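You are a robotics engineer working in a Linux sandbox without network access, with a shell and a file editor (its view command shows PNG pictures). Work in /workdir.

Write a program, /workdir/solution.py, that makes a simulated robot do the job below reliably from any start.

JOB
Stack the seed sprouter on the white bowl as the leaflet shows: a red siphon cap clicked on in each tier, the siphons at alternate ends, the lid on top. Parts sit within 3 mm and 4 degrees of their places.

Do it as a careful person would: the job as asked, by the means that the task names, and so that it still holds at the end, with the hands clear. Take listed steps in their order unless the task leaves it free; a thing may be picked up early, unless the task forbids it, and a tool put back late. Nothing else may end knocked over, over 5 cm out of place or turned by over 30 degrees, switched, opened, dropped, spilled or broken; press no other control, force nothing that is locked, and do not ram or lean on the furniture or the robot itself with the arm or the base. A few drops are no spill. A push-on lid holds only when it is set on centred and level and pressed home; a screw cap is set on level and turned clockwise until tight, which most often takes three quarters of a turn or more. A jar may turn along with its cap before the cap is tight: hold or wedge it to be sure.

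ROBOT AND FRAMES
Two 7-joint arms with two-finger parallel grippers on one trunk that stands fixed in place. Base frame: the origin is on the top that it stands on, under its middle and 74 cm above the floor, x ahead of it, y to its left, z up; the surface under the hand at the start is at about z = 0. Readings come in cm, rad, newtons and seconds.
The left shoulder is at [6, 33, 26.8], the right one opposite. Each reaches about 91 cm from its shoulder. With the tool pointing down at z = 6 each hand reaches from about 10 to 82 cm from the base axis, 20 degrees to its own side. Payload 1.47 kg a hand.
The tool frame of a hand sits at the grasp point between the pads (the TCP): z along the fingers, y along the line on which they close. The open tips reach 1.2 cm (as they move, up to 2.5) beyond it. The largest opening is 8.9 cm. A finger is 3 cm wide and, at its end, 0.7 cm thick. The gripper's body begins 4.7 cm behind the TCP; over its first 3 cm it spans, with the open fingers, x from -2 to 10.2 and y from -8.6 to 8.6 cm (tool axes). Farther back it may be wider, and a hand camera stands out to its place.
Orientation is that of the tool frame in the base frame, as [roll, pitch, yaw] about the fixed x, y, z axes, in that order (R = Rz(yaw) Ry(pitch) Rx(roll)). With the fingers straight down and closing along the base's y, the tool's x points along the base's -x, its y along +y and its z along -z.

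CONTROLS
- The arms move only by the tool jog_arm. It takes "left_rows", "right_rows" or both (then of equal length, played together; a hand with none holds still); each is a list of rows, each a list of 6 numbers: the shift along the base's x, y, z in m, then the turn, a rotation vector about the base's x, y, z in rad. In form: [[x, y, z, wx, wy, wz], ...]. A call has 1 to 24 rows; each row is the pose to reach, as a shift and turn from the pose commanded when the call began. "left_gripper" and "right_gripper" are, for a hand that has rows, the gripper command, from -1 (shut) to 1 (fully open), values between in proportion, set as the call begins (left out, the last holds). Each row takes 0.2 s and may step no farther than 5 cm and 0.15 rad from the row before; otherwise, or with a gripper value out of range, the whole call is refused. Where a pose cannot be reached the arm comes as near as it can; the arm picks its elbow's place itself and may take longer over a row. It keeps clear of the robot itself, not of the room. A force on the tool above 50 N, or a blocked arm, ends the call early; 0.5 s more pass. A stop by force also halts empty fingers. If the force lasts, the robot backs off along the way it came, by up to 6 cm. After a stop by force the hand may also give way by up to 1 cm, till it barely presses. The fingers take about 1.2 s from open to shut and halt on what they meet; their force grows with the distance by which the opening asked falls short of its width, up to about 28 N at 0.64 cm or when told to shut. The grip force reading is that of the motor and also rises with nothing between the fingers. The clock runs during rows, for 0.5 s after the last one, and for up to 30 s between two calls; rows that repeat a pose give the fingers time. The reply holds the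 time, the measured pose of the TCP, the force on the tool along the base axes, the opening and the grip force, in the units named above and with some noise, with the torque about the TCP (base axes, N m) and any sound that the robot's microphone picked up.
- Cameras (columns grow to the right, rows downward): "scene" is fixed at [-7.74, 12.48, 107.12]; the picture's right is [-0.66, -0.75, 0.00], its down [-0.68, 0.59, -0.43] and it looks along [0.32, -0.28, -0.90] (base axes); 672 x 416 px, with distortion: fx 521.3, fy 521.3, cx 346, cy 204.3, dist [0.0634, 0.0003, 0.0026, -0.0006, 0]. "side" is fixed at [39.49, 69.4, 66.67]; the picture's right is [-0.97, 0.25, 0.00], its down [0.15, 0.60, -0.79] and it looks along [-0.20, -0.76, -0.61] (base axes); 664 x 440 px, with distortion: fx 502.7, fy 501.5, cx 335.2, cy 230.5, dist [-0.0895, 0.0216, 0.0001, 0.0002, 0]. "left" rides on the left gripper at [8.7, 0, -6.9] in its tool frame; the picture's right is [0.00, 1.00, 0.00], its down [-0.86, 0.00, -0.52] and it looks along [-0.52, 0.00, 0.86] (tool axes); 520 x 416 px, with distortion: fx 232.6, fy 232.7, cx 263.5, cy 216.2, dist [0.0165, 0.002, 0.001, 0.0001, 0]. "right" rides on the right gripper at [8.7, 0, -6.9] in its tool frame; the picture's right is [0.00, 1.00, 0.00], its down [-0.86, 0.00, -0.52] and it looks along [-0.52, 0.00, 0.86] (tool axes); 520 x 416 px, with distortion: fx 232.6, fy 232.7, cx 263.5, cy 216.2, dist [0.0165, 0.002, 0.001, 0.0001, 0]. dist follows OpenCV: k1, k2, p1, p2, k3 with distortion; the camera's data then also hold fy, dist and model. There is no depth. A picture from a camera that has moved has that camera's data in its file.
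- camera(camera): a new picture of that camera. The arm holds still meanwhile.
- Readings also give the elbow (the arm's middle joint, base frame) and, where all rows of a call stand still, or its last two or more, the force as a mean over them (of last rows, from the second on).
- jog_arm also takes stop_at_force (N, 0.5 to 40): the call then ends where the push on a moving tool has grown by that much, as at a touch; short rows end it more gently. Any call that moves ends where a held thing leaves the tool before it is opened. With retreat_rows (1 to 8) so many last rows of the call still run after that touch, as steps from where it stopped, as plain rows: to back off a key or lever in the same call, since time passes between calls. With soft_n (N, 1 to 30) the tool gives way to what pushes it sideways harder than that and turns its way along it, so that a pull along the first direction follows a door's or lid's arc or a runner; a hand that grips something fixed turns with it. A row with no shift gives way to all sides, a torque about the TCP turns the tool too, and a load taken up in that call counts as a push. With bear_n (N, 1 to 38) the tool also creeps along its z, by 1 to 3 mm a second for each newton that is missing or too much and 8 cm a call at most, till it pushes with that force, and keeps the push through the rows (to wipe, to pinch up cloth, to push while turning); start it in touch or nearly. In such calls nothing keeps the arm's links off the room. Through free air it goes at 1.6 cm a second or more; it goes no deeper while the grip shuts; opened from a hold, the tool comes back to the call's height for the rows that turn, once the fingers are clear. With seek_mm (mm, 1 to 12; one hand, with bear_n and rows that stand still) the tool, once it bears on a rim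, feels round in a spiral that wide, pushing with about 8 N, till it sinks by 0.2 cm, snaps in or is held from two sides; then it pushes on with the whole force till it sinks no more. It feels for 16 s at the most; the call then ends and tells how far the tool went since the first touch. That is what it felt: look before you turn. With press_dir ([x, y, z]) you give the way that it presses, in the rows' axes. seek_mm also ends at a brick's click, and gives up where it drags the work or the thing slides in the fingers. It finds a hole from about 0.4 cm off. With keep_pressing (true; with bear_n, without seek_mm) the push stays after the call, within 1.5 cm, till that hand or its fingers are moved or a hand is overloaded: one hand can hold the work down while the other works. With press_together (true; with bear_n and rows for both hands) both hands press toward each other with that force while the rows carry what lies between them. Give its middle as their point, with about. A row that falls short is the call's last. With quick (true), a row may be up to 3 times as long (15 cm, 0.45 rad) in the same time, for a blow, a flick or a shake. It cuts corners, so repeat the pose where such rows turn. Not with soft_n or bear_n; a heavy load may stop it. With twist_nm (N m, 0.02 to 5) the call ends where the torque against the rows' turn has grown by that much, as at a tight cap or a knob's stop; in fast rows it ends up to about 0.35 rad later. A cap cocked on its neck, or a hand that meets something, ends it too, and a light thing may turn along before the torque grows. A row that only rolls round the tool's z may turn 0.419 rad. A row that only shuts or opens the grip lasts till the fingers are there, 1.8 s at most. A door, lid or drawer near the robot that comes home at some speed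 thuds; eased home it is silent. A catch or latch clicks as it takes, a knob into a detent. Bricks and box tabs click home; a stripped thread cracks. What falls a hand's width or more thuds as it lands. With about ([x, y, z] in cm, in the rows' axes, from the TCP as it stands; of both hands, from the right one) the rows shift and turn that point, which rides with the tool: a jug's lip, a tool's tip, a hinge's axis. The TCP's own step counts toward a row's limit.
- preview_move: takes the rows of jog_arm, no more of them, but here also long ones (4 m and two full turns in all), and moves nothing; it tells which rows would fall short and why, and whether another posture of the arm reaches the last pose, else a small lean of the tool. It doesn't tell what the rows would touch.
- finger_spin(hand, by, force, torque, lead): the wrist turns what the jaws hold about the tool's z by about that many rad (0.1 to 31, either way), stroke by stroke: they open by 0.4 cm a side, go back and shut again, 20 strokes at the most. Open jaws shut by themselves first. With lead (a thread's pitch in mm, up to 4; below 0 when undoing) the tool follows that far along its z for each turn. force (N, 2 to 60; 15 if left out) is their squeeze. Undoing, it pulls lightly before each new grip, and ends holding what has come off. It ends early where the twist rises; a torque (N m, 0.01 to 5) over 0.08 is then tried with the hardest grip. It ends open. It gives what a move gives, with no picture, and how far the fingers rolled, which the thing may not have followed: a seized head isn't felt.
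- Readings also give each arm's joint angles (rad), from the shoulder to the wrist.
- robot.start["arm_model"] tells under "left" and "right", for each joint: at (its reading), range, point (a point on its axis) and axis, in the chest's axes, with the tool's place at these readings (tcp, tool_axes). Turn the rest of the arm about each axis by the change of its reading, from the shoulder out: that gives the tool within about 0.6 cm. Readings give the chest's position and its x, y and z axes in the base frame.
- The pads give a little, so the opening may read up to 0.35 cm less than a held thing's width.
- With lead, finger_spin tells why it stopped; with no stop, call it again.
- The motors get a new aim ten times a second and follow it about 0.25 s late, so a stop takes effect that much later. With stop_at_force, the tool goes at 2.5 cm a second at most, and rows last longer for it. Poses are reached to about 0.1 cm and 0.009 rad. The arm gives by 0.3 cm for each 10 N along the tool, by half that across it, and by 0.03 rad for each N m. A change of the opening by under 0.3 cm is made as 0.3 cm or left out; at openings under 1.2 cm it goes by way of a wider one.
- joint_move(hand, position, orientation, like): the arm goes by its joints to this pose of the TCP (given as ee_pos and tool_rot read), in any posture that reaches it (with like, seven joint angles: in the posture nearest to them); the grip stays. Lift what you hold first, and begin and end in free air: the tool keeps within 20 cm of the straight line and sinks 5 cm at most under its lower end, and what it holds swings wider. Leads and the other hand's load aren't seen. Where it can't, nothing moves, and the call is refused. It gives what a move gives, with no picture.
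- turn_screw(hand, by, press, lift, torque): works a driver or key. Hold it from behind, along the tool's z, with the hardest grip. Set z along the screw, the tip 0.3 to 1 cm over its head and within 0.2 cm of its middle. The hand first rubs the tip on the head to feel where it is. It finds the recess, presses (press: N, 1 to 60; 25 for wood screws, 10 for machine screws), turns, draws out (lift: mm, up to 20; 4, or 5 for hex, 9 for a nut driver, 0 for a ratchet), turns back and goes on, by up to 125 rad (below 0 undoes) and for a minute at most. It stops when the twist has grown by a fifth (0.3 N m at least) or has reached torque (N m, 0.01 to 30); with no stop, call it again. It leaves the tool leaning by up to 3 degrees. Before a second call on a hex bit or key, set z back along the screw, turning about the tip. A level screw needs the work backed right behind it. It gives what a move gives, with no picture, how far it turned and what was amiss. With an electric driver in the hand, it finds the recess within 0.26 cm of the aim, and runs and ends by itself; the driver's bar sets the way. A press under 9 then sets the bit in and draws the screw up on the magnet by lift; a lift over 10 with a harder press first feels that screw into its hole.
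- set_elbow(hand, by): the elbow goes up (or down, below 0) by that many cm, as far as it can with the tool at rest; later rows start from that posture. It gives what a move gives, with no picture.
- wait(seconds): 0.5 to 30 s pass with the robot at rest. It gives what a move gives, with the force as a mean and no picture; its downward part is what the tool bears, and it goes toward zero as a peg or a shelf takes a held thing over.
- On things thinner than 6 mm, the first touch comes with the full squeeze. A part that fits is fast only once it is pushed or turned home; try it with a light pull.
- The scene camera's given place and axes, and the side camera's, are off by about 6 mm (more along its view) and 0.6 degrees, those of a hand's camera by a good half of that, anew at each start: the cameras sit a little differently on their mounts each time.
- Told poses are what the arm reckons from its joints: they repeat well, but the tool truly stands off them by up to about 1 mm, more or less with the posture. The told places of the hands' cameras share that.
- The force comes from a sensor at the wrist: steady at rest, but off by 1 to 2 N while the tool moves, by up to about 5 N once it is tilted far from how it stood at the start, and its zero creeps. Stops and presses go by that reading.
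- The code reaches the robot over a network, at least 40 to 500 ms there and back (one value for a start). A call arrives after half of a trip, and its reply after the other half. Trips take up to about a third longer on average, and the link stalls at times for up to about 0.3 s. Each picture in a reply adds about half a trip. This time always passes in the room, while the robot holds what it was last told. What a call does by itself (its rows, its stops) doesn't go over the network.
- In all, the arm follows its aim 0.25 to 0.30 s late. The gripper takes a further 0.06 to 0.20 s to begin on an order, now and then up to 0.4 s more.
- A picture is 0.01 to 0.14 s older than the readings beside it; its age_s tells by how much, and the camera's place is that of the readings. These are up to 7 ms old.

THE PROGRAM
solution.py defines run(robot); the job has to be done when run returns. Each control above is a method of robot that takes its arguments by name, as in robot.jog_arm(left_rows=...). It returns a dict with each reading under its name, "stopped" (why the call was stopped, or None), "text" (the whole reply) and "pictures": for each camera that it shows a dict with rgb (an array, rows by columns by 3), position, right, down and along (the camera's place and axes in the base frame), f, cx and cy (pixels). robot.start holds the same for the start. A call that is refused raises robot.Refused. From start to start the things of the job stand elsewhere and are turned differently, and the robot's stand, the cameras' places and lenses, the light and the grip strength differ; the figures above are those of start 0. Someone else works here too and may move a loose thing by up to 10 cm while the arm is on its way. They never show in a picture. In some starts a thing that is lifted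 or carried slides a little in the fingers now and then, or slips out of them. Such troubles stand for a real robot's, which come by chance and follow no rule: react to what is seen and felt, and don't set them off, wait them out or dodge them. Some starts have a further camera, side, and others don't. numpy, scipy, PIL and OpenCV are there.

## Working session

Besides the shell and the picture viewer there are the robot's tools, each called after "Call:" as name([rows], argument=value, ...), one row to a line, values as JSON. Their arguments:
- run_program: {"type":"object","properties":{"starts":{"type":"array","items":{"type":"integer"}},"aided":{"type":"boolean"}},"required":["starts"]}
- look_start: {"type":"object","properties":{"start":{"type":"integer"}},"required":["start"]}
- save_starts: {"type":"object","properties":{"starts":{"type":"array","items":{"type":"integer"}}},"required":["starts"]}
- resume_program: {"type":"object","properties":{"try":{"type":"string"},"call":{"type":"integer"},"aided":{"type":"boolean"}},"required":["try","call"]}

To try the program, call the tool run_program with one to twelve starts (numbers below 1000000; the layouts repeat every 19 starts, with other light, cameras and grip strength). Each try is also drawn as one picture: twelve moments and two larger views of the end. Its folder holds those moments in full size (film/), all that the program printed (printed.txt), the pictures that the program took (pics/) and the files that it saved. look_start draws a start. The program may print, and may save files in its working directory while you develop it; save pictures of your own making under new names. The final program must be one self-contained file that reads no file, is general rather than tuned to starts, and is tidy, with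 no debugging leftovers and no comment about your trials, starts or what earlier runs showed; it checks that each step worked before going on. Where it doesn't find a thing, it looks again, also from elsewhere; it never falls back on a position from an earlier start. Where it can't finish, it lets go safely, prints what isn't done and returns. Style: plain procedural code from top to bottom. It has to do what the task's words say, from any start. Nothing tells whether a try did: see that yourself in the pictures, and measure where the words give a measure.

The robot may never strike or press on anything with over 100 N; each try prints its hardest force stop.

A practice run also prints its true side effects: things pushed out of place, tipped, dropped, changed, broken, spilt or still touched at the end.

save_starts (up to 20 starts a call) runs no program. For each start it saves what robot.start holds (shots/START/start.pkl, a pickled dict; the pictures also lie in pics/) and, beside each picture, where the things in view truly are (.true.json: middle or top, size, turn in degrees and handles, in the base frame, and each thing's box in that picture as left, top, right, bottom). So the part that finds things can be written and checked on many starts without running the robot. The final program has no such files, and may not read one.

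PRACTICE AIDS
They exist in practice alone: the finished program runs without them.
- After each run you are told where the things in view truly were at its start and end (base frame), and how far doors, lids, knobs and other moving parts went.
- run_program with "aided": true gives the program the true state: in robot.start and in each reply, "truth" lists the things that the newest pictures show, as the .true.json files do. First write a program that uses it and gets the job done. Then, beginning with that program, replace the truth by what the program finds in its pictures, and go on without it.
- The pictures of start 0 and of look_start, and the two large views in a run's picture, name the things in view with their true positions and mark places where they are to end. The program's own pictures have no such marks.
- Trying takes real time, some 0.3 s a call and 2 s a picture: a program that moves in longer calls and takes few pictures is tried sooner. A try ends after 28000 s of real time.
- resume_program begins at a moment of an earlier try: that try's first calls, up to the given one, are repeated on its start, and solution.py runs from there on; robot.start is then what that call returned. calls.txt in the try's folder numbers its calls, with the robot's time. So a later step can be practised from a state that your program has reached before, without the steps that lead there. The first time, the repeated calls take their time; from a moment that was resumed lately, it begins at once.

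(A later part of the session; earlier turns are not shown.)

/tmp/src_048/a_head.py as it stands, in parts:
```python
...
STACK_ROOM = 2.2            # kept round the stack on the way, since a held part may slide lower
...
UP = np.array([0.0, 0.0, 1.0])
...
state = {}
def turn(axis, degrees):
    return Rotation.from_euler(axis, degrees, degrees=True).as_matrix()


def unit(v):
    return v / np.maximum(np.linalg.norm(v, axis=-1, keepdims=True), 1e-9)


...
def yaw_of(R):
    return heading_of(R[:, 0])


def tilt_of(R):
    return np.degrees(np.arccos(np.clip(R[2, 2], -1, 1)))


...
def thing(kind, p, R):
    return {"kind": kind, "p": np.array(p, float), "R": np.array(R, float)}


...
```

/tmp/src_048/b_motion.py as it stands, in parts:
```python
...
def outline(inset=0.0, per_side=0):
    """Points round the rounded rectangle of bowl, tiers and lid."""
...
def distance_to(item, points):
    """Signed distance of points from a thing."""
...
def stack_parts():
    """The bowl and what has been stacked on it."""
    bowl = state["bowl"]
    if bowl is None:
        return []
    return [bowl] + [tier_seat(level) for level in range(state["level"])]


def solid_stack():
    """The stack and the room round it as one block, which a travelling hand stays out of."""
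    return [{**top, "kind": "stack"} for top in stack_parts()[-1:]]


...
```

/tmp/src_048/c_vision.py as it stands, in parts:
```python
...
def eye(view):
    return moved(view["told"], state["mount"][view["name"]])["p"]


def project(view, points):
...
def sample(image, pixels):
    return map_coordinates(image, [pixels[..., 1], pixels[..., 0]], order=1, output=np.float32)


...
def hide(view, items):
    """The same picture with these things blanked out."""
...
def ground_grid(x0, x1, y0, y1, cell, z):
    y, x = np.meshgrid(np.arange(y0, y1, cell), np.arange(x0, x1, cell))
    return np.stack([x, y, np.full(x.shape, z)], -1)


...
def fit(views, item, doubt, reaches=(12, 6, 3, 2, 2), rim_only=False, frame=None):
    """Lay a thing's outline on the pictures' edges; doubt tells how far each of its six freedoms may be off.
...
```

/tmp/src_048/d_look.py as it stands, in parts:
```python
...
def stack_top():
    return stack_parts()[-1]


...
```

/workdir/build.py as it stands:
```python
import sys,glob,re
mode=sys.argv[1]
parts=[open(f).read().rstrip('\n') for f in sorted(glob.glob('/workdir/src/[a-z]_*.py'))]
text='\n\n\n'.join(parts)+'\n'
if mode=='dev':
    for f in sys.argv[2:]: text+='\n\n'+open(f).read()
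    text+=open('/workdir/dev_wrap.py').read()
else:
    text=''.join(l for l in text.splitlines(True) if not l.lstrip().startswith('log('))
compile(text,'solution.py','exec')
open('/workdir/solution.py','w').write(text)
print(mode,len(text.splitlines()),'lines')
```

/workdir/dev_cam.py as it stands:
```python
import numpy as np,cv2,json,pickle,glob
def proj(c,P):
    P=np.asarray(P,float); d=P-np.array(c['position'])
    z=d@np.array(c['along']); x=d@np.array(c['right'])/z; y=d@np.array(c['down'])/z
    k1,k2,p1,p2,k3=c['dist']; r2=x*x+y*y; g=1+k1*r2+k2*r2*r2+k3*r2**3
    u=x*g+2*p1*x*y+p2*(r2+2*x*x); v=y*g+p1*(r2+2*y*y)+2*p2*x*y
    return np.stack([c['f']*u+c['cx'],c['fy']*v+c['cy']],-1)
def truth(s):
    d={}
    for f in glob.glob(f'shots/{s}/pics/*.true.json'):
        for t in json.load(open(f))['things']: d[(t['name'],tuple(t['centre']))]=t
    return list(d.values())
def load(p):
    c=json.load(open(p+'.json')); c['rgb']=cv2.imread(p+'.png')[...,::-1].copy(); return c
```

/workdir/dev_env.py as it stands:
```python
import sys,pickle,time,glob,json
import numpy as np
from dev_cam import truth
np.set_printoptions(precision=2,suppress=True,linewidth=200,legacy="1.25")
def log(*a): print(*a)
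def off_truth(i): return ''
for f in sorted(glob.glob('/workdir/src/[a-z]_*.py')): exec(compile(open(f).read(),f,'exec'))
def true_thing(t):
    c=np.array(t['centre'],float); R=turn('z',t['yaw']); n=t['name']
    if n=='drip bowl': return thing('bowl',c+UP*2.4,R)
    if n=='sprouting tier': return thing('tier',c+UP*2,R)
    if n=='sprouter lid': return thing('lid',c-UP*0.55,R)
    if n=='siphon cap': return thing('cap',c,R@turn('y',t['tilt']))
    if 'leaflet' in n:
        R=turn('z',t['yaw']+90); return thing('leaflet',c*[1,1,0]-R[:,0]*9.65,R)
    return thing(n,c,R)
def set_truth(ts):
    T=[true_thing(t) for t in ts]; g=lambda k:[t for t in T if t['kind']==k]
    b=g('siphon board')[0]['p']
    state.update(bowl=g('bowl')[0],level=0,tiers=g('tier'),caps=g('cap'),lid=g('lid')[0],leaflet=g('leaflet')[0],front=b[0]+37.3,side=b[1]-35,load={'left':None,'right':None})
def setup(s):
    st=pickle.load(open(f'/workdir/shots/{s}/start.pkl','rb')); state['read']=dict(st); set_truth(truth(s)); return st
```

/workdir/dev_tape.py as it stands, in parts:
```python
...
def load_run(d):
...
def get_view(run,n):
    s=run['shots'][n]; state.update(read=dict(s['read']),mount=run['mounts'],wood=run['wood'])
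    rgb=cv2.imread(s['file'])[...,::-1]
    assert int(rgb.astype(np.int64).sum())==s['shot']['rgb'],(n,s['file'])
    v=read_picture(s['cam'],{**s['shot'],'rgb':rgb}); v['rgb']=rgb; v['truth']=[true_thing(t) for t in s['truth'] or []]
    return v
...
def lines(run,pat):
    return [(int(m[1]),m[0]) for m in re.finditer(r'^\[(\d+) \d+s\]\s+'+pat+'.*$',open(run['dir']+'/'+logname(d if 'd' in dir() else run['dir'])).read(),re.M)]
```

View /workdir/v/p.png

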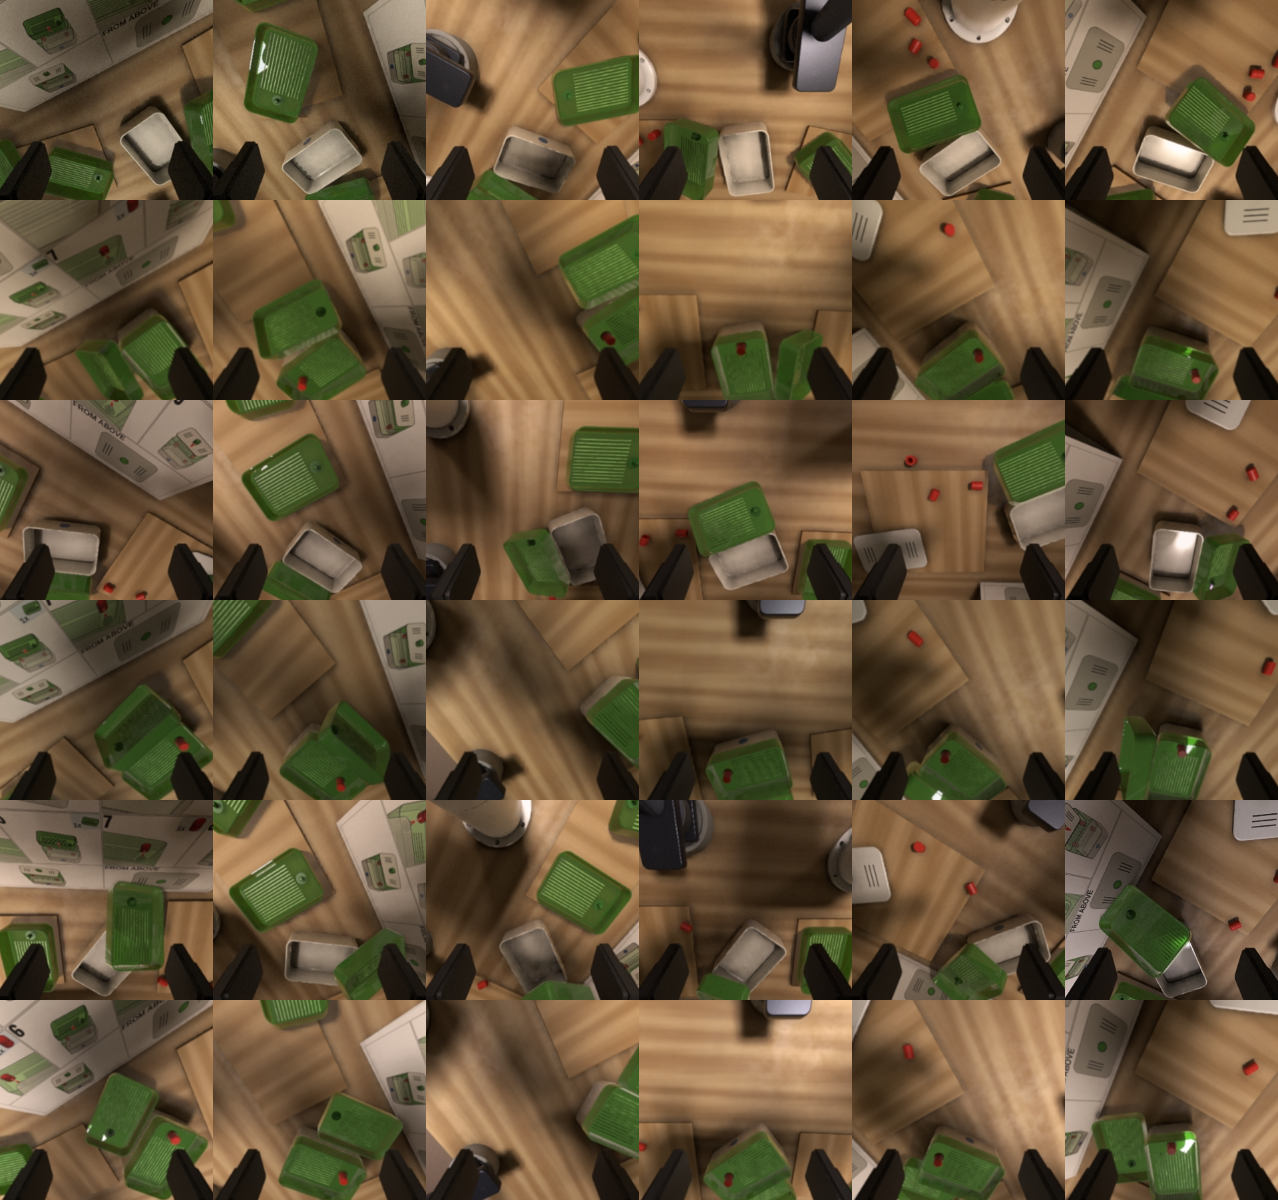

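```bash
cd /workdir; cat > /tmp/lean.py <<'E'
def find_leaning(views, rough):
    """A tier that leans on the stack or lies on its side: the box that best fills the space that is green in all views."""
    corner, cell = rough["p"] * [1, 1, 0] - [14, 14, 2], 0.5
    grid = corner + cell * np.stack(np.meshgrid(*[np.arange(n) for n in (57, 57, 40)], indexing="ij"), -1)
    solid = np.ones(grid.shape[:3])
    for view in views:
        pixels = project(view, grid)
        solid = np.minimum(solid, np.maximum(sample(view["share"]["green"], pixels), 1 - sample(view["free"], pixels)))
    solid[distance_to(solid_stack()[0], grid) < -STACK_ROOM] = 0
    box = np.vstack([np.c_[outline(0.3, 3), np.full(40, z)] for z in (1.7, -1.7)])
    shell = box + np.sign(box) * 1.5
    shifts = ground_grid(-4, 4.1, -4, 4.1, 1.0, 0.0).reshape(-1, 1, 3) + rough["p"] * [1, 1, 0]
    guesses = []
    for axis, tilt in [("x", t) for t in range(0, 91, 15)] + [("y", t) for t in range(15, 61, 15)]:
        for yaw in range(0, 360, 10):
            R = turn("z", yaw) @ turn(axis, tilt)
            middles = shifts + UP * (0.5 - (box @ R[2]).min())
            inner, outer = (map_coordinates(solid, ((middles + points @ R.T - corner) / cell).T, order=1).mean(0) for points in (box, shell))
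            k = (inner - 0.5 * outer).argmax()
            if tilt < 50 or R[:, 2] @ (middles[k, 0] - stack_top()["p"]) * 1 > -99 and (R[:, 2] * [1, 1, 0]) @ (middles[k, 0] - stack_top()["p"]) > 0:
                guesses.append((inner[k] - 0.5 * outer[k], thing("tier", middles[k, 0] + 2 * R[:, 2], R)))
    guesses.sort(key=lambda pair: -pair[0])
    fits = []
    for score, guess in guesses[:6]:
        facing = [view for view in views if unit(eye(view) - guess["p"]) @ guess["R"][:, 2] > 0.2]
        if facing: fits.append({**fit(facing, guess, (2, 2, 1, 0.2, 0.2, 0.2), (16, 10, 6, 3, 2, 2)), "score": score, "t0": tilt_of(guess["R"]), "n": len(facing)})
    return fits
E
cat > /tmp/t.py <<'E'
from dev_tape import *
import dev_env; dev_env.log=lambda *a:None
exec(open('/tmp/lean.py').read())
for s in range(10):
    run=load_run('049_start%d'%s); ns=sorted({n for n,_ in lines(run,'VIEW')})
    level=int(lines(run,'FAULT')[0][1].split()[-1])
    views=[get_view(run,n) for n in ns]
    T={(t['name'],tuple(t['centre'])):t for n in sorted(run['shots'])[-8:] for t in run['shots'][n]['truth']}.values()
    set_truth(truth(s)); state['level']=level
    b=state['bowl']['p']
    loose=[t for t in T if t['name']=='sprouting tier' and np.linalg.norm((t['centre']-b)[:2])>3]
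    tr=min(loose,key=lambda t:np.linalg.norm((t['centre']-b)[:2]))
    state['tiers']=[true_thing(t) for t in loose if np.linalg.norm(np.array(t['centre'])-tr['centre'])>3]
    views=[hide(v,stack_parts()[1:]+state['tiers']+[state['leaflet']]) for v in views]
    t0=time.time(); fits=find_leaning(views,thing('tier',np.array(tr['centre'])+[1,-1,0],np.eye(3)))
    print(s,'tilt',tr['tilt'],'yaw',tr['yaw'],'%.1fs'%(time.time()-t0))
    for f in sorted(fits,key=lambda f:-f['found'])[:2]+fits[:1]: print('   sc %.2f t0 %.0f n %d found %.2f spread %.2f tilt %.0f yaw %.0f'%(f['score'],f['t0'],f['n'],f['found'],f['spread'],tilt_of(f['R']),yaw_of(f['R'])),f['p']-2*f['R'][:,2]-tr['centre'])
E
PYTHONPATH=.:$PYTHONPATH python /tmp/t.py
```

```text
0 tilt 21 yaw 170.0 2.0s
   sc 0.51 t0 45 n 3 found 0.95 spread 0.03 tilt 21 yaw -10 [-0.04 -0.05  0.04]
   sc 0.50 t0 30 n 4 found 0.85 spread 0.03 tilt 21 yaw -10 [-0.02 -0.04 -0.03]
   sc 0.65 t0 30 n 5 found 0.84 spread 0.03 tilt 22 yaw -10 [-0.05 -0.05  0.1 ]
1 tilt 0 yaw 60.0 1.8s
   sc 0.75 t0 0 n 6 found 0.99 spread 0.02 tilt 0 yaw -120 [-0.03  0.06 -0.05]
   sc 0.75 t0 0 n 6 found 0.99 spread 0.02 tilt 0 yaw 60 [-0.03  0.06 -0.05]
   sc 0.75 t0 0 n 6 found 0.99 spread 0.02 tilt 0 yaw -120 [-0.03  0.06 -0.05]
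2 tilt 9 yaw -98.0 1.8s
   sc 0.75 t0 15 n 6 found 0.56 spread 0.06 tilt 7 yaw 172 [ 2.2  -2.76 -0.16]
   sc 0.74 t0 0 n 6 found 0.56 spread 0.06 tilt 7 yaw 172 [ 2.2  -2.76 -0.17]
   sc 0.76 t0 15 n 6 found 0.56 spread 0.06 tilt 7 yaw 172 [ 2.2  -2.76 -0.15]
3 tilt 41 yaw -3.0 1.8s
   sc 0.77 t0 45 n 4 found 0.37 spread 0.11 tilt 39 yaw 85 [ 2.05 -2.12  1.27]
   sc 0.69 t0 45 n 4 found 0.35 spread 0.11 tilt 42 yaw 86 [ 2.27 -1.95  1.71]
   sc 0.77 t0 45 n 4 found 0.37 spread 0.11 tilt 39 yaw 85 [ 2.05 -2.12  1.27]
4 tilt 27 yaw 113.0 2.1s
   sc 0.46 t0 30 n 5 found 0.82 spread 0.02 tilt 28 yaw -67 [-0.07  0.04 -0.05]
   sc 0.45 t0 30 n 5 found 0.82 spread 0.02 tilt 28 yaw -67 [-0.07  0.04 -0.05]
   sc 0.48 t0 60 n 3 found 0.10 spread 0.10 tilt 60 yaw 142 [-0.22 -0.28  1.13]
5 tilt 0 yaw 98.0 1.7s
   sc 0.71 t0 30 n 4 found 0.35 spread 0.39 tilt 28 yaw 7 [6.09 0.69 7.5 ]
   sc 0.71 t0 60 n 2 found 0.35 spread 0.26 tilt 63 yaw -22 [ 3.65 -0.42  6.07]
   sc 0.73 t0 30 n 4 found 0.25 spread 0.14 tilt 47 yaw 21 [1.56 2.79 2.15]
6 tilt 64 yaw 108.0 2.4s
   sc 0.58 t0 45 n 4 found 0.45 spread 0.10 tilt 67 yaw 18 [-0.1  -2.54  2.63]
   sc 0.61 t0 45 n 4 found 0.43 spread 0.08 tilt 59 yaw 13 [-2.21  1.91  2.87]
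   sc 0.62 t0 15 n 6 found 0.06 spread 0.14 tilt 28 yaw 149 [ 2.61  0.04 -0.96]
7 tilt 0 yaw -88.0 1.4s
   sc 0.59 t0 0 n 6 found 0.97 spread 0.04 tilt 1 yaw 92 [-0.01  0.05 -0.15]
   sc 0.59 t0 0 n 6 found 0.96 spread 0.04 tilt 1 yaw -88 [-0.01  0.05 -0.15]
   sc 0.61 t0 60 n 3 found 0.53 spread 0.23 tilt 5 yaw -178 [ 2.61 -2.29  0.47]
8 tilt 30 yaw -2.0 2.2s
   sc 0.66 t0 45 n 5 found 0.58 spread 0.05 tilt 29 yaw -3 [ 1.03  0.   -0.37]
   sc 0.67 t0 60 n 3 found 0.50 spread 0.17 tilt 29 yaw -2 [ 3.11 -0.09 -1.35]
   sc 0.70 t0 45 n 6 found 0.18 spread 0.23 tilt 43 yaw -25 [ 5.26 -1.08  0.14]
9 tilt 1 yaw 127.0 2.0s
   sc 0.65 t0 45 n 5 found 0.94 spread 0.03 tilt 1 yaw 127 [-0.01 -0.08 -0.02]
   sc 0.65 t0 30 n 5 found 0.36 spread 0.10 tilt 22 yaw 140 [0.98 0.37 2.64]
   sc 0.70 t0 30 n 4 found 0.21 spread 0.36 tilt 21 yaw 38 [4.42 0.21 3.77]
```

```bash
cd /workdir && ls && wc -l src/* && diff -r src /tmp/src_048 && echo same
```

```text
build.py
dev_audit.py
dev_balls.py
dev_bowls.py
dev_bowls2.py
dev_c7.py
dev_c8.py
dev_cam.py
dev_capdrops.py
dev_carry.py
dev_cov.py
dev_drift.py
dev_ends.py
dev_ends2.py
dev_ends3.py
dev_env.py
dev_fit0.py
dev_foot.py
dev_h1.py
dev_h2.py
dev_h3.py
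dev_held.py
dev_kin.py
dev_l2.py
dev_leaf.py
dev_leaf2.py
dev_like.py
dev_list.py
dev_log.sh
dev_m.py
dev_near.py
dev_pic.py
dev_plan.py
dev_rand.py
dev_reach.py
dev_ref.py
dev_rel.py
dev_retry.py
dev_set.py
dev_show.py
dev_slips.py
dev_sph.py
dev_sub.py
dev_sum.py
dev_swing.py
dev_swing2.py
dev_swing3.py
dev_t1.py
dev_tape.py
dev_v1.py
dev_v2.py
dev_v3.py
dev_wrap.py
dev_x.py
ends.pkl
ex1.py
ex10.py
ex11.py
ex2.py
ex3.py
ex4.py
ex5.py
ex6.py
ex7.py
ex8.py
ex9.py
ex_fault.py
ex_first.py
ex_tumble.py
ex_up.py
ex_views.py
lib0.py
lib1.py
lib2.py
pics
runs
shots
solution.py
src
start0
v
   131 src/a_head.py
   460 src/b_motion.py
   428 src/c_vision.py
   296 src/d_look.py
   348 src/e_handle.py
   288 src/f_caps.py
   131 src/g_run.py
  2082 total
same
```

```bash
cd /workdir && python build.py final && awk 'length>120' solution.py; python /tmp/u.py; grep -n "truth\|open(" solution.py; wc -l solution.py; cp solution.py /tmp/final_050.py
```

```text
final 2058 lines
unused globals {'run'}
2058 solution.py
```

Call:
run_program(starts=[5060,5061,5062,5063,5064,5065,5066,5067,5068,5069,5070,5071])

```text
start 5060: the program ran to its end; ended at 742 s after 504 calls; force stops 0; side effects: none; picture: runs/050_start5060/film.png
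truly, at the start (base frame, cm): drip bowl middle [33.3, -3.4, 2.4], turned -72.0 degrees; sprouting tier middle [31.9, 18.6, 2.9], turned 10.0 degrees; sprouting tier middle [33.2, 30.3, 2.9], turned 10.0 degrees; sprouting tier middle [39.0, -22.3, 2.9], turned 6.0 degrees; sprouter lid middle [38.7, -41.9, 2.3], turned -16.0 degrees; siphon cap middle [29.0, -23.3, 1.8], turned 41.0 degrees; siphon cap middle [28.0, -28.9, 1.8], turned 22.0 degrees; siphon cap middle [19.5, -39.4, 0.9], turned -34.0 degrees; sprouter leaflet middle [62.2, -0.7, 13.3], turned -93.0 degrees; siphon board middle [36.6, -29.2, 0.5], turned -84.0 degrees; tray board middle [34.4, 23.8, 0.5], turned -80.0 degrees
truly, at the end (base frame, cm): drip bowl middle [33.3, -3.4, 2.4], turned -72.0 degrees; sprouting tier middle [33.3, -3.3, 9.6], turned 107.0 degrees; sprouting tier middle [33.3, -3.4, 13.0], turned -73.0 degrees; sprouting tier middle [33.3, -3.3, 6.2], turned -72.0 degrees; sprouter lid middle [33.3, -3.4, 15.9], turned 107.0 degrees; siphon cap middle [34.8, -7.9, 6.1], turned 11.0 degrees; siphon cap middle [31.9, 1.3, 9.5], turned -48.0 degrees; siphon cap middle [34.8, -8.0, 12.9], turned 41.0 degrees; siphon board middle [36.6, -29.2, 0.5], turned -84.0 degrees; tray board middle [34.4, 23.8, 0.5], turned -80.0 degrees
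The sprouter is stacked.

start 5061: the program ran to its end; ended at 816 s after 612 calls; force stops 0; side effects: none; picture: runs/050_start5061/film.png
truly, at the start (base frame, cm): drip bowl middle [34.5, -4.8, 2.4], turned -89.0 degrees; sprouting tier middle [38.2, 12.5, 2.9], turned 25.0 degrees; sprouting tier middle [32.4, 31.3, 2.9], turned 33.0 degrees; sprouting tier middle [39.9, -22.3, 2.9], turned 2.0 degrees; sprouter lid middle [40.7, -44.1, 2.1], turned -36.0 degrees; siphon cap middle [29.0, -17.4, 1.7], turned 67.0 degrees; siphon cap middle [27.9, -29.3, 2.0], turned -88.0 degrees; siphon cap middle [21.7, -36.1, 0.9], turned 56.0 degrees; sprouter leaflet middle [62.7, 0.7, 13.3], turned -90.0 degrees; siphon board middle [37.1, -29.0, 0.5], turned -88.0 degrees; tray board middle [34.9, 20.0, 0.5], turned -86.0 degrees
truly, at the end (base frame, cm): drip bowl middle [34.5, -4.8, 2.4], turned -88.0 degrees; sprouting tier middle [34.5, -4.6, 9.6], turned 92.0 degrees; sprouting tier middle [34.5, -4.7, 13.0], turned -88.0 degrees; sprouting tier middle [34.5, -4.7, 6.2], turned -88.0 degrees; sprouter lid middle [34.5, -4.8, 15.9], turned 92.0 degrees; siphon cap middle [34.6, -9.5, 6.1], turned 8.0 degrees; siphon cap middle [34.3, 0.2, 9.5], turned -32.0 degrees; siphon cap middle [34.7, -9.5, 12.9], turned 23.0 degrees; siphon board middle [37.1, -29.0, 0.5], turned -88.0 degrees; tray board middle [34.9, 20.0, 0.5], turned -86.0 degrees
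The sprouter is stacked.

start 5062: the program ran to its end; ended at 944 s after 609 calls; force stops 0; side effects: none; picture: runs/050_start5062/film.png
truly, at the start (base frame, cm): drip bowl middle [26.4, 11.2, 2.4], turned -37.0 degrees; sprouting tier middle [26.9, 28.0, 2.9], turned 0.0 degrees; sprouting tier middle [30.4, 46.3, 2.9], turned -162.0 degrees; sprouting tier middle [30.0, -7.1, 2.9], turned 0.0 degrees; sprouter lid middle [29.6, -23.4, 2.4], turned -55.0 degrees; siphon cap middle [19.3, -1.8, 1.8], turned 57.0 degrees; siphon cap middle [17.8, -13.7, 2.0], turned -90.0 degrees; siphon cap middle [10.7, -23.7, 0.9], turned 44.0 degrees; sprouter leaflet middle [51.0, 11.7, 13.3], turned -92.0 degrees; tray board middle [26.9, 34.6, 0.5], turned -90.0 degrees; siphon board middle [27.0, -13.7, 0.5], turned -90.0 degrees
truly, at the end (base frame, cm): drip bowl middle [26.4, 11.2, 2.4], turned -37.0 degrees; sprouting tier middle [26.5, 11.0, 9.6], turned 144.0 degrees; sprouting tier middle [26.4, 11.1, 13.0], turned -36.0 degrees; sprouting tier middle [26.4, 11.1, 6.2], turned -36.0 degrees; sprouter lid middle [26.3, 11.1, 15.9], turned -36.0 degrees; siphon cap middle [30.3, 8.3, 6.1], turned -62.0 degrees; siphon cap middle [22.6, 13.9, 9.5], turned -129.0 degrees; siphon cap middle [30.2, 8.2, 12.9], turned -100.0 degrees; tray board middle [26.9, 34.6, 0.5], turned -90.0 degrees; sprouter leaflet middle [51.0, 11.7, 13.3], turned -92.0 degrees; siphon board middle [27.0, -13.7, 0.5], turned -90.0 degrees
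The sprouter is stacked.

start 5063: the program ran to its end; ended at 837 s after 515 calls; force stops 0; side effects: none; picture: runs/050_start5063/film.png
truly, at the start (base frame, cm): drip bowl middle [33.0, -4.8, 2.4], turned -54.0 degrees; sprouting tier middle [36.6, 12.5, 2.9], turned -2.0 degrees; sprouting tier middle [45.4, 27.3, 2.9], turned 72.0 degrees; sprouting tier middle [39.9, -22.8, 2.9], turned 0.0 degrees; sprouter lid middle [37.8, -40.4, 2.4], turned -156.0 degrees; siphon cap middle [29.7, -20.1, 1.8], turned -38.0 degrees; siphon cap middle [30.0, -28.4, 1.8], turned 63.0 degrees; siphon cap middle [19.0, -36.2, 0.9], turned -165.0 degrees; tray board middle [36.8, 19.1, 0.5], turned -92.0 degrees; siphon board middle [36.9, -29.4, 0.5], turned -90.0 degrees; sprouter leaflet middle [61.3, -8.2, 13.3], turned -88.0 degrees
truly, at the end (base frame, cm): drip bowl middle [33.0, -4.8, 2.4], turned -54.0 degrees; sprouting tier middle [33.0, -4.8, 9.6], turned 126.0 degrees; sprouting tier middle [33.1, -4.8, 13.0], turned -54.0 degrees; sprouting tier middle [33.0, -4.8, 6.2], turned -54.0 degrees; sprouter lid middle [33.1, -4.8, 15.9], turned -54.0 degrees; siphon cap middle [35.8, -8.7, 6.1], turned 71.0 degrees; siphon cap middle [30.2, -1.0, 9.5], turned -70.0 degrees; siphon cap middle [36.0, -8.7, 12.9], turned -164.0 degrees; siphon board middle [36.9, -29.4, 0.5], turned -90.0 degrees; tray board middle [36.8, 19.1, 0.5], turned -92.0 degrees
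The sprouter is stacked.

start 5064: the program ran to its end; ended at 1076 s after 603 calls; force stops 0; side effects: none; picture: runs/050_start5064/film.png
truly, at the start (base frame, cm): drip bowl middle [23.8, 5.0, 2.4], turned 103.0 degrees; sprouting tier middle [28.6, 21.7, 2.9], turned 4.0 degrees; sprouting tier middle [27.6, 34.8, 2.9], turned 4.0 degrees; sprouting tier middle [30.0, -12.6, 2.9], turned -2.0 degrees; sprouter lid middle [32.1, -32.4, 2.3], turned 163.0 degrees; siphon cap middle [17.7, -12.8, 2.0], turned -92.0 degrees; siphon cap middle [18.1, -20.7, 1.8], turned -111.0 degrees; siphon cap middle [10.4, -23.3, 0.9], turned -70.0 degrees; sprouter leaflet middle [51.4, 7.0, 13.3], turned -87.0 degrees; siphon board middle [26.7, -19.1, 0.5], turned -92.0 degrees; tray board middle [28.1, 28.3, 0.5], turned -86.0 degrees
truly, at the end (base frame, cm): drip bowl middle [23.8, 5.0, 2.4], turned 103.0 degrees; sprouting tier middle [23.8, 5.1, 9.6], turned -77.0 degrees; sprouting tier middle [23.7, 5.1, 13.0], turned 103.0 degrees; sprouting tier middle [23.8, 5.1, 6.2], turned 103.0 degrees; sprouter lid middle [23.6, 5.0, 15.9], turned -77.0 degrees; siphon cap middle [22.7, 9.7, 6.1], turned -162.0 degrees; siphon cap middle [24.8, 0.4, 9.5], turned -141.0 degrees; siphon cap middle [22.6, 9.8, 12.9], turned -104.0 degrees; tray board middle [28.1, 28.3, 0.5], turned -86.0 degrees; siphon board middle [26.7, -19.1, 0.5], turned -92.0 degrees; sprouter leaflet middle [51.4, 7.0, 13.3], turned -87.0 degrees
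The sprouter is stacked.

start 5065: the program ran to its end; ended at 925 s after 713 calls; force stops 0; side effects: none; picture: runs/050_start5065/film.png
truly, at the start (base frame, cm): drip bowl middle [25.6, 9.7, 2.4], turned -99.0 degrees; sprouting tier middle [27.2, 27.0, 2.9], turned -5.0 degrees; sprouting tier middle [27.7, 44.7, 2.9], turned -77.0 degrees; sprouting tier middle [31.1, -7.7, 2.9], turned -1.0 degrees; sprouter lid middle [32.0, -24.8, 2.4], turned 12.0 degrees; siphon cap middle [21.0, -6.4, 1.8], turned 60.0 degrees; siphon cap middle [18.8, -14.1, 2.0], turned -91.0 degrees; siphon cap middle [10.9, -21.4, 0.9], turned -134.0 degrees; sprouter leaflet middle [49.7, 21.4, 13.3], turned -90.0 degrees; siphon board middle [28.0, -14.3, 0.5], turned -91.0 degrees; tray board middle [27.8, 33.5, 0.5], turned -95.0 degrees
truly, at the end (base frame, cm): drip bowl middle [25.6, 9.7, 2.4], turned -99.0 degrees; sprouting tier middle [25.5, 9.6, 9.6], turned 81.0 degrees; sprouting tier middle [25.6, 9.6, 13.0], turned -99.0 degrees; sprouting tier middle [25.5, 9.7, 6.2], turned -99.0 degrees; sprouter lid middle [25.7, 9.5, 15.9], turned 81.0 degrees; siphon cap middle [24.8, 4.9, 6.1], turned -35.0 degrees; siphon cap middle [26.3, 14.4, 9.5], turned -8.0 degrees; siphon cap middle [24.8, 4.8, 12.9], turned -110.0 degrees; sprouter leaflet middle [49.7, 21.4, 13.3], turned -90.0 degrees; tray board middle [27.8, 33.5, 0.5], turned -95.0 degrees; siphon board middle [28.0, -14.3, 0.5], turned -91.0 degrees
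The sprouter is stacked.

start 5066: the program ran to its end; ended at 636 s after 466 calls; force stops 0; side effects: none; picture: runs/050_start5066/film.png
truly, at the start (base frame, cm): drip bowl middle [32.6, 0.1, 2.4], turned 150.0 degrees; sprouting tier middle [35.0, 16.1, 2.9], turned -4.0 degrees; sprouting tier middle [39.1, 31.6, 2.9], turned -92.0 degrees; sprouting tier middle [35.2, -16.0, 2.9], turned 172.0 degrees; sprouter lid middle [34.9, -31.0, 2.4], turned 0.0 degrees; siphon cap middle [22.7, -18.4, 2.0], turned -90.0 degrees; siphon cap middle [22.7, -24.4, 2.0], turned -90.0 degrees; siphon cap middle [18.9, -27.5, 1.2], turned -170.0 degrees; siphon board middle [31.9, -24.4, 0.5], turned -90.0 degrees; sprouter leaflet middle [56.4, 0.1, 13.3], turned -90.0 degrees; tray board middle [35.4, 22.7, 0.5], turned -94.0 degrees
truly, at the end (base frame, cm): drip bowl middle [32.6, 0.1, 2.4], turned 150.0 degrees; sprouting tier middle [32.6, 0.1, 9.6], turned -30.0 degrees; sprouting tier middle [32.7, 0.2, 13.0], turned 150.0 degrees; sprouting tier middle [32.7, 0.1, 6.2], turned 150.0 degrees; sprouter lid middle [32.7, 0.2, 15.9], turned -30.0 degrees; siphon cap middle [28.5, 2.5, 6.1], turned -60.0 degrees; siphon cap middle [36.8, -2.3, 9.5], turned -17.0 degrees; siphon cap middle [28.5, 2.6, 12.9], turned 24.0 degrees; siphon board middle [31.9, -24.4, 0.5], turned -90.0 degrees; tray board middle [35.4, 22.7, 0.5], turned -94.0 degrees
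The sprouter is stacked.

start 5067: the program ran to its end; ended at 724 s after 518 calls; force stops 0; side effects: none; picture: runs/050_start5067/film.png
truly, at the start (base frame, cm): drip bowl middle [35.5, 3.7, 2.4], turned 23.0 degrees; sprouting tier middle [39.7, 21.6, 2.9], turned 11.0 degrees; sprouting tier middle [36.2, 37.7, 2.9], turned 126.0 degrees; sprouting tier middle [41.8, -13.5, 2.9], turned -170.0 degrees; sprouter lid middle [42.1, -28.8, 2.4], turned -86.0 degrees; siphon cap middle [27.7, -13.4, 2.0], turned -90.0 degrees; siphon cap middle [30.7, -21.8, 1.8], turned -136.0 degrees; siphon cap middle [20.9, -25.8, 0.9], turned 70.0 degrees; siphon board middle [36.9, -19.4, 0.5], turned -90.0 degrees; tray board middle [38.5, 28.1, 0.5], turned -79.0 degrees; sprouter leaflet middle [62.4, 0.6, 13.3], turned -87.0 degrees
truly, at the end (base frame, cm): drip bowl middle [35.6, 3.7, 2.4], turned 23.0 degrees; sprouting tier middle [35.7, 3.9, 9.6], turned -156.0 degrees; sprouting tier middle [35.6, 3.9, 13.0], turned 24.0 degrees; sprouting tier middle [35.6, 3.8, 6.2], turned 23.0 degrees; sprouter lid middle [35.5, 3.9, 15.9], turned 24.0 degrees; siphon cap middle [40.0, 5.7, 6.1], turned 163.0 degrees; siphon cap middle [31.2, 1.9, 9.5], turned 177.0 degrees; siphon cap middle [40.0, 5.8, 12.9], turned -170.0 degrees; tray board middle [38.5, 28.1, 0.5], turned -79.0 degrees; siphon board middle [36.9, -19.4, 0.5], turned -90.0 degrees
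The sprouter is stacked.

start 5068: the program ran to its end; ended at 685 s after 490 calls; force stops 0; side effects: none; picture: runs/050_start5068/film.png
truly, at the start (base frame, cm): drip bowl middle [27.2, -4.8, 2.4], turned 41.0 degrees; sprouting tier middle [33.1, 12.8, 2.9], turned -3.0 degrees; sprouting tier middle [31.8, 30.9, 2.9], turned 8.0 degrees; sprouting tier middle [36.6, -23.0, 2.9], turned 94.0 degrees; sprouter lid middle [39.6, -42.7, 2.3], turned 134.0 degrees; siphon cap middle [25.2, -24.3, 1.8], turned -7.0 degrees; siphon cap middle [22.7, -29.4, 2.0], turned -90.0 degrees; siphon cap middle [24.2, -37.5, 1.8], turned 52.0 degrees; sprouter leaflet middle [56.0, -4.6, 13.3], turned -90.0 degrees; tray board middle [33.5, 19.4, 0.5], turned -93.0 degrees; siphon board middle [31.9, -29.4, 0.5], turned -90.0 degrees
truly, at the end (base frame, cm): drip bowl middle [27.2, -4.8, 2.4], turned 41.0 degrees; sprouting tier middle [27.1, -4.9, 9.6], turned -139.0 degrees; sprouting tier middle [27.1, -4.8, 13.0], turned 41.0 degrees; sprouting tier middle [27.2, -4.9, 6.2], turned 41.0 degrees; sprouter lid middle [27.2, -4.8, 15.9], turned -139.0 degrees; siphon cap middle [23.5, -8.0, 9.5], turned 57.0 degrees; siphon cap middle [30.9, -1.7, 6.1], turned -112.0 degrees; siphon cap middle [30.8, -1.7, 12.9], turned 64.0 degrees; siphon board middle [31.9, -29.4, 0.5], turned -90.0 degrees; tray board middle [33.5, 19.4, 0.5], turned -93.0 degrees; sprouter leaflet middle [56.0, -4.6, 13.3], turned -90.0 degrees
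The sprouter is stacked.

start 5069: the program ran to its end; ended at 1178 s after 680 calls; force stops 0; side effects: none; picture: runs/050_start5069/film.png
truly, at the start (base frame, cm): drip bowl middle [29.4, 4.6, 2.4], turned -94.0 degrees; sprouting tier middle [27.5, 20.8, 2.9], turned -177.0 degrees; sprouting tier middle [27.9, 41.4, 2.9], turned 46.0 degrees; sprouting tier middle [34.1, -13.6, 2.9], turned -7.0 degrees; sprouter lid middle [34.5, -29.4, 2.4], turned -30.0 degrees; siphon cap middle [23.0, -7.8, 1.8], turned -33.0 degrees; siphon cap middle [22.9, -15.8, 1.8], turned -128.0 degrees; siphon cap middle [17.1, -21.2, 0.9], turned -83.0 degrees; sprouter leaflet middle [57.8, 3.6, 13.3], turned -89.0 degrees; siphon board middle [30.4, -19.8, 0.5], turned -97.0 degrees; tray board middle [29.9, 31.1, 0.5], turned -88.0 degrees
truly, at the end (base frame, cm): drip bowl middle [29.4, 4.6, 2.4], turned -94.0 degrees; sprouting tier middle [29.5, 4.6, 9.6], turned 86.0 degrees; sprouting tier middle [29.4, 4.6, 13.0], turned -94.0 degrees; sprouting tier middle [29.4, 4.6, 6.2], turned -94.0 degrees; sprouter lid middle [29.4, 4.6, 15.9], turned 86.0 degrees; siphon cap middle [29.1, -0.2, 6.1], turned 27.0 degrees; siphon cap middle [29.8, 9.4, 9.5], turned 61.0 degrees; siphon cap middle [29.1, -0.2, 12.9], turned 93.0 degrees; tray board middle [29.9, 31.1, 0.5], turned -88.0 degrees; siphon board middle [30.4, -19.8, 0.5], turned -97.0 degrees
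The sprouter is stacked.

start 5070: the program ran to its end; ended at 666 s after 469 calls; force stops 0; side effects: none; picture: runs/050_start5070/film.png
truly, at the start (base frame, cm): drip bowl middle [35.8, -2.3, 2.4], turned -109.0 degrees; sprouting tier middle [39.3, 16.0, 2.9], turned -1.0 degrees; sprouting tier middle [41.8, 34.0, 2.9], turned 63.0 degrees; sprouting tier middle [41.0, -20.0, 2.9], turned -2.0 degrees; sprouter lid middle [42.7, -37.4, 2.4], turned -151.0 degrees; siphon cap middle [29.0, -14.1, 1.8], turned -174.0 degrees; siphon cap middle [28.6, -26.2, 2.0], turned -92.0 degrees; siphon cap middle [28.5, -30.3, 1.8], turned -5.0 degrees; siphon board middle [37.8, -26.5, 0.5], turned -92.0 degrees; sprouter leaflet middle [61.9, -0.8, 13.3], turned -90.0 degrees; tray board middle [39.4, 22.6, 0.5], turned -91.0 degrees
truly, at the end (base frame, cm): drip bowl middle [35.8, -2.3, 2.4], turned -109.0 degrees; sprouting tier middle [35.8, -2.2, 9.6], turned 71.0 degrees; sprouting tier middle [35.8, -2.2, 13.0], turned -109.0 degrees; sprouting tier middle [35.7, -2.3, 6.2], turned -109.0 degrees; sprouter lid middle [35.8, -2.3, 15.9], turned -109.0 degrees; siphon cap middle [34.2, -6.8, 6.1], turned 116.0 degrees; siphon cap middle [37.3, 2.3, 9.5], turned -87.0 degrees; siphon cap middle [34.2, -6.8, 12.9], turned -56.0 degrees; siphon board middle [37.8, -26.5, 0.5], turned -92.0 degrees; tray board middle [39.4, 22.6, 0.5], turned -91.0 degrees
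The sprouter is stacked.

start 5071: the program ran to its end; ended at 843 s after 541 calls; force stops 0; side effects: none; picture: runs/050_start5071/film.png
truly, at the start (base frame, cm): drip bowl middle [34.1, 2.1, 2.4], turned -145.0 degrees; sprouting tier middle [32.4, 21.4, 2.9], turned 160.0 degrees; sprouting tier middle [38.2, 36.2, 2.9], turned -11.0 degrees; sprouting tier middle [35.2, -16.6, 2.9], turned 0.0 degrees; sprouter lid middle [35.7, -32.5, 2.4], turned 146.0 degrees; siphon cap middle [23.2, -11.9, 1.8], turned 41.0 degrees; siphon cap middle [23.0, -23.3, 2.0], turned -90.0 degrees; siphon cap middle [15.0, -27.2, 0.9], turned -174.0 degrees; sprouter leaflet middle [57.5, 4.8, 13.3], turned -90.0 degrees; siphon board middle [32.2, -23.3, 0.5], turned -90.0 degrees; tray board middle [32.5, 25.8, 0.5], turned -97.0 degrees
truly, at the end (base frame, cm): drip bowl middle [34.1, 2.1, 2.4], turned -145.0 degrees; sprouting tier middle [34.2, 2.0, 9.6], turned 35.0 degrees; sprouting tier middle [34.1, 2.0, 13.0], turned -144.0 degrees; sprouting tier middle [34.1, 2.0, 6.2], turned -145.0 degrees; sprouter lid middle [34.1, 2.0, 15.9], turned -144.0 degrees; siphon cap middle [30.2, -0.7, 6.1], turned 3.0 degrees; siphon cap middle [30.2, -0.8, 12.9], turned -3.0 degrees; tray board middle [32.5, 25.8, 0.5], turned -97.0 degrees; siphon board middle [32.2, -23.3, 0.5], turned -90.0 degrees
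The sprouter is stacked.
```

View /workdir/runs/050_start5071/film.png

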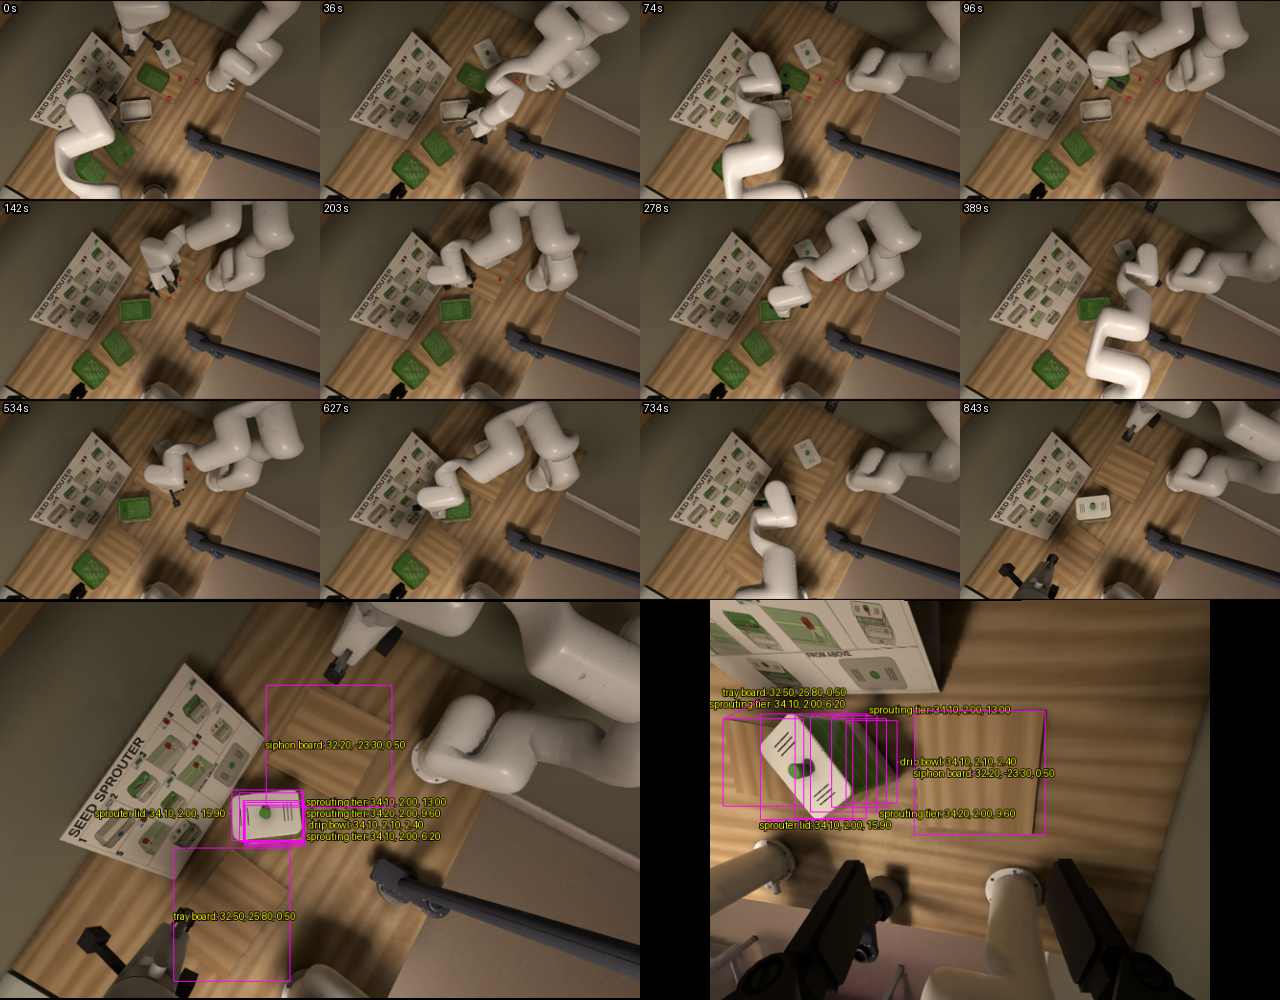

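```bash
cd /workdir && ls runs/050_start5071 runs/050_start5071/film; cat runs/050_start5071/printed.txt; ls runs/050_start5071/pics | tail -30; tail -40 runs/050_start5071/calls.txt | cut -c1-200
```

```text
runs/050_start5071:
calls.txt
film
film.png
pics
printed.txt
solution.py

runs/050_start5071/film:
00_0s.png
01_36s.png
02_74s.png
03_96s.png
04_142s.png
05_203s.png
06_278s.png
07_389s.png
08_534s.png
09_627s.png
10_734s.png
11_843s.png
The sprouter is stacked.
474_left.json
474_left.png
480_left.json
480_left.png
494_left.json
494_left.png
497_left.json
497_left.png
500_left.json
500_left.png
504_left.json
504_left.png
513_left.json
513_left.png
519_left.json
519_left.png
533_left.json
533_left.png
553_left.json
553_left.png
561_right.json
561_right.png
567_right.json
567_right.png
576_right.json
576_right.png
581_right.json
581_right.png
593_right.json
593_right.png
502 784.3 s joint_move
503 786.7 s joint_move
504 788.4 s joint_move
505 789.7 s joint_move
506 791.0 s joint_move
507 792.2 s wait
508 792.4 s camera
509 794.4 s joint_move
510 795.7 s joint_move
511 797.5 s joint_move
512 799.3 s jog_arm
513 800.6 s wait
514 800.8 s camera
515 804.5 s jog_arm
516 807.3 s jog_arm
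517 808.9 s jog_arm
518 810.5 s jog_arm
519 812.3 s jog_arm
520 814.2 s joint_move
521 815.4 s wait
522 815.6 s camera
523 817.8 s jog_arm
524 819.3 s jog_arm
525 820.3 s jog_arm
526 821.5 s wait
527 821.8 s camera
528 823.3 s jog_arm
529 824.3 s jog_arm
530 827.8 s jog_arm
531 828.8 s jog_arm
532 829.8 s jog_arm
533 830.8 s jog_arm
534 832.1 s jog_arm
535 833.8 s jog_arm
536 835.9 s joint_move
537 837.7 s jog_arm
538 838.9 s wait
539 839.0 s camera
540 841.3 s joint_move
541 843.4 s joint_move
```

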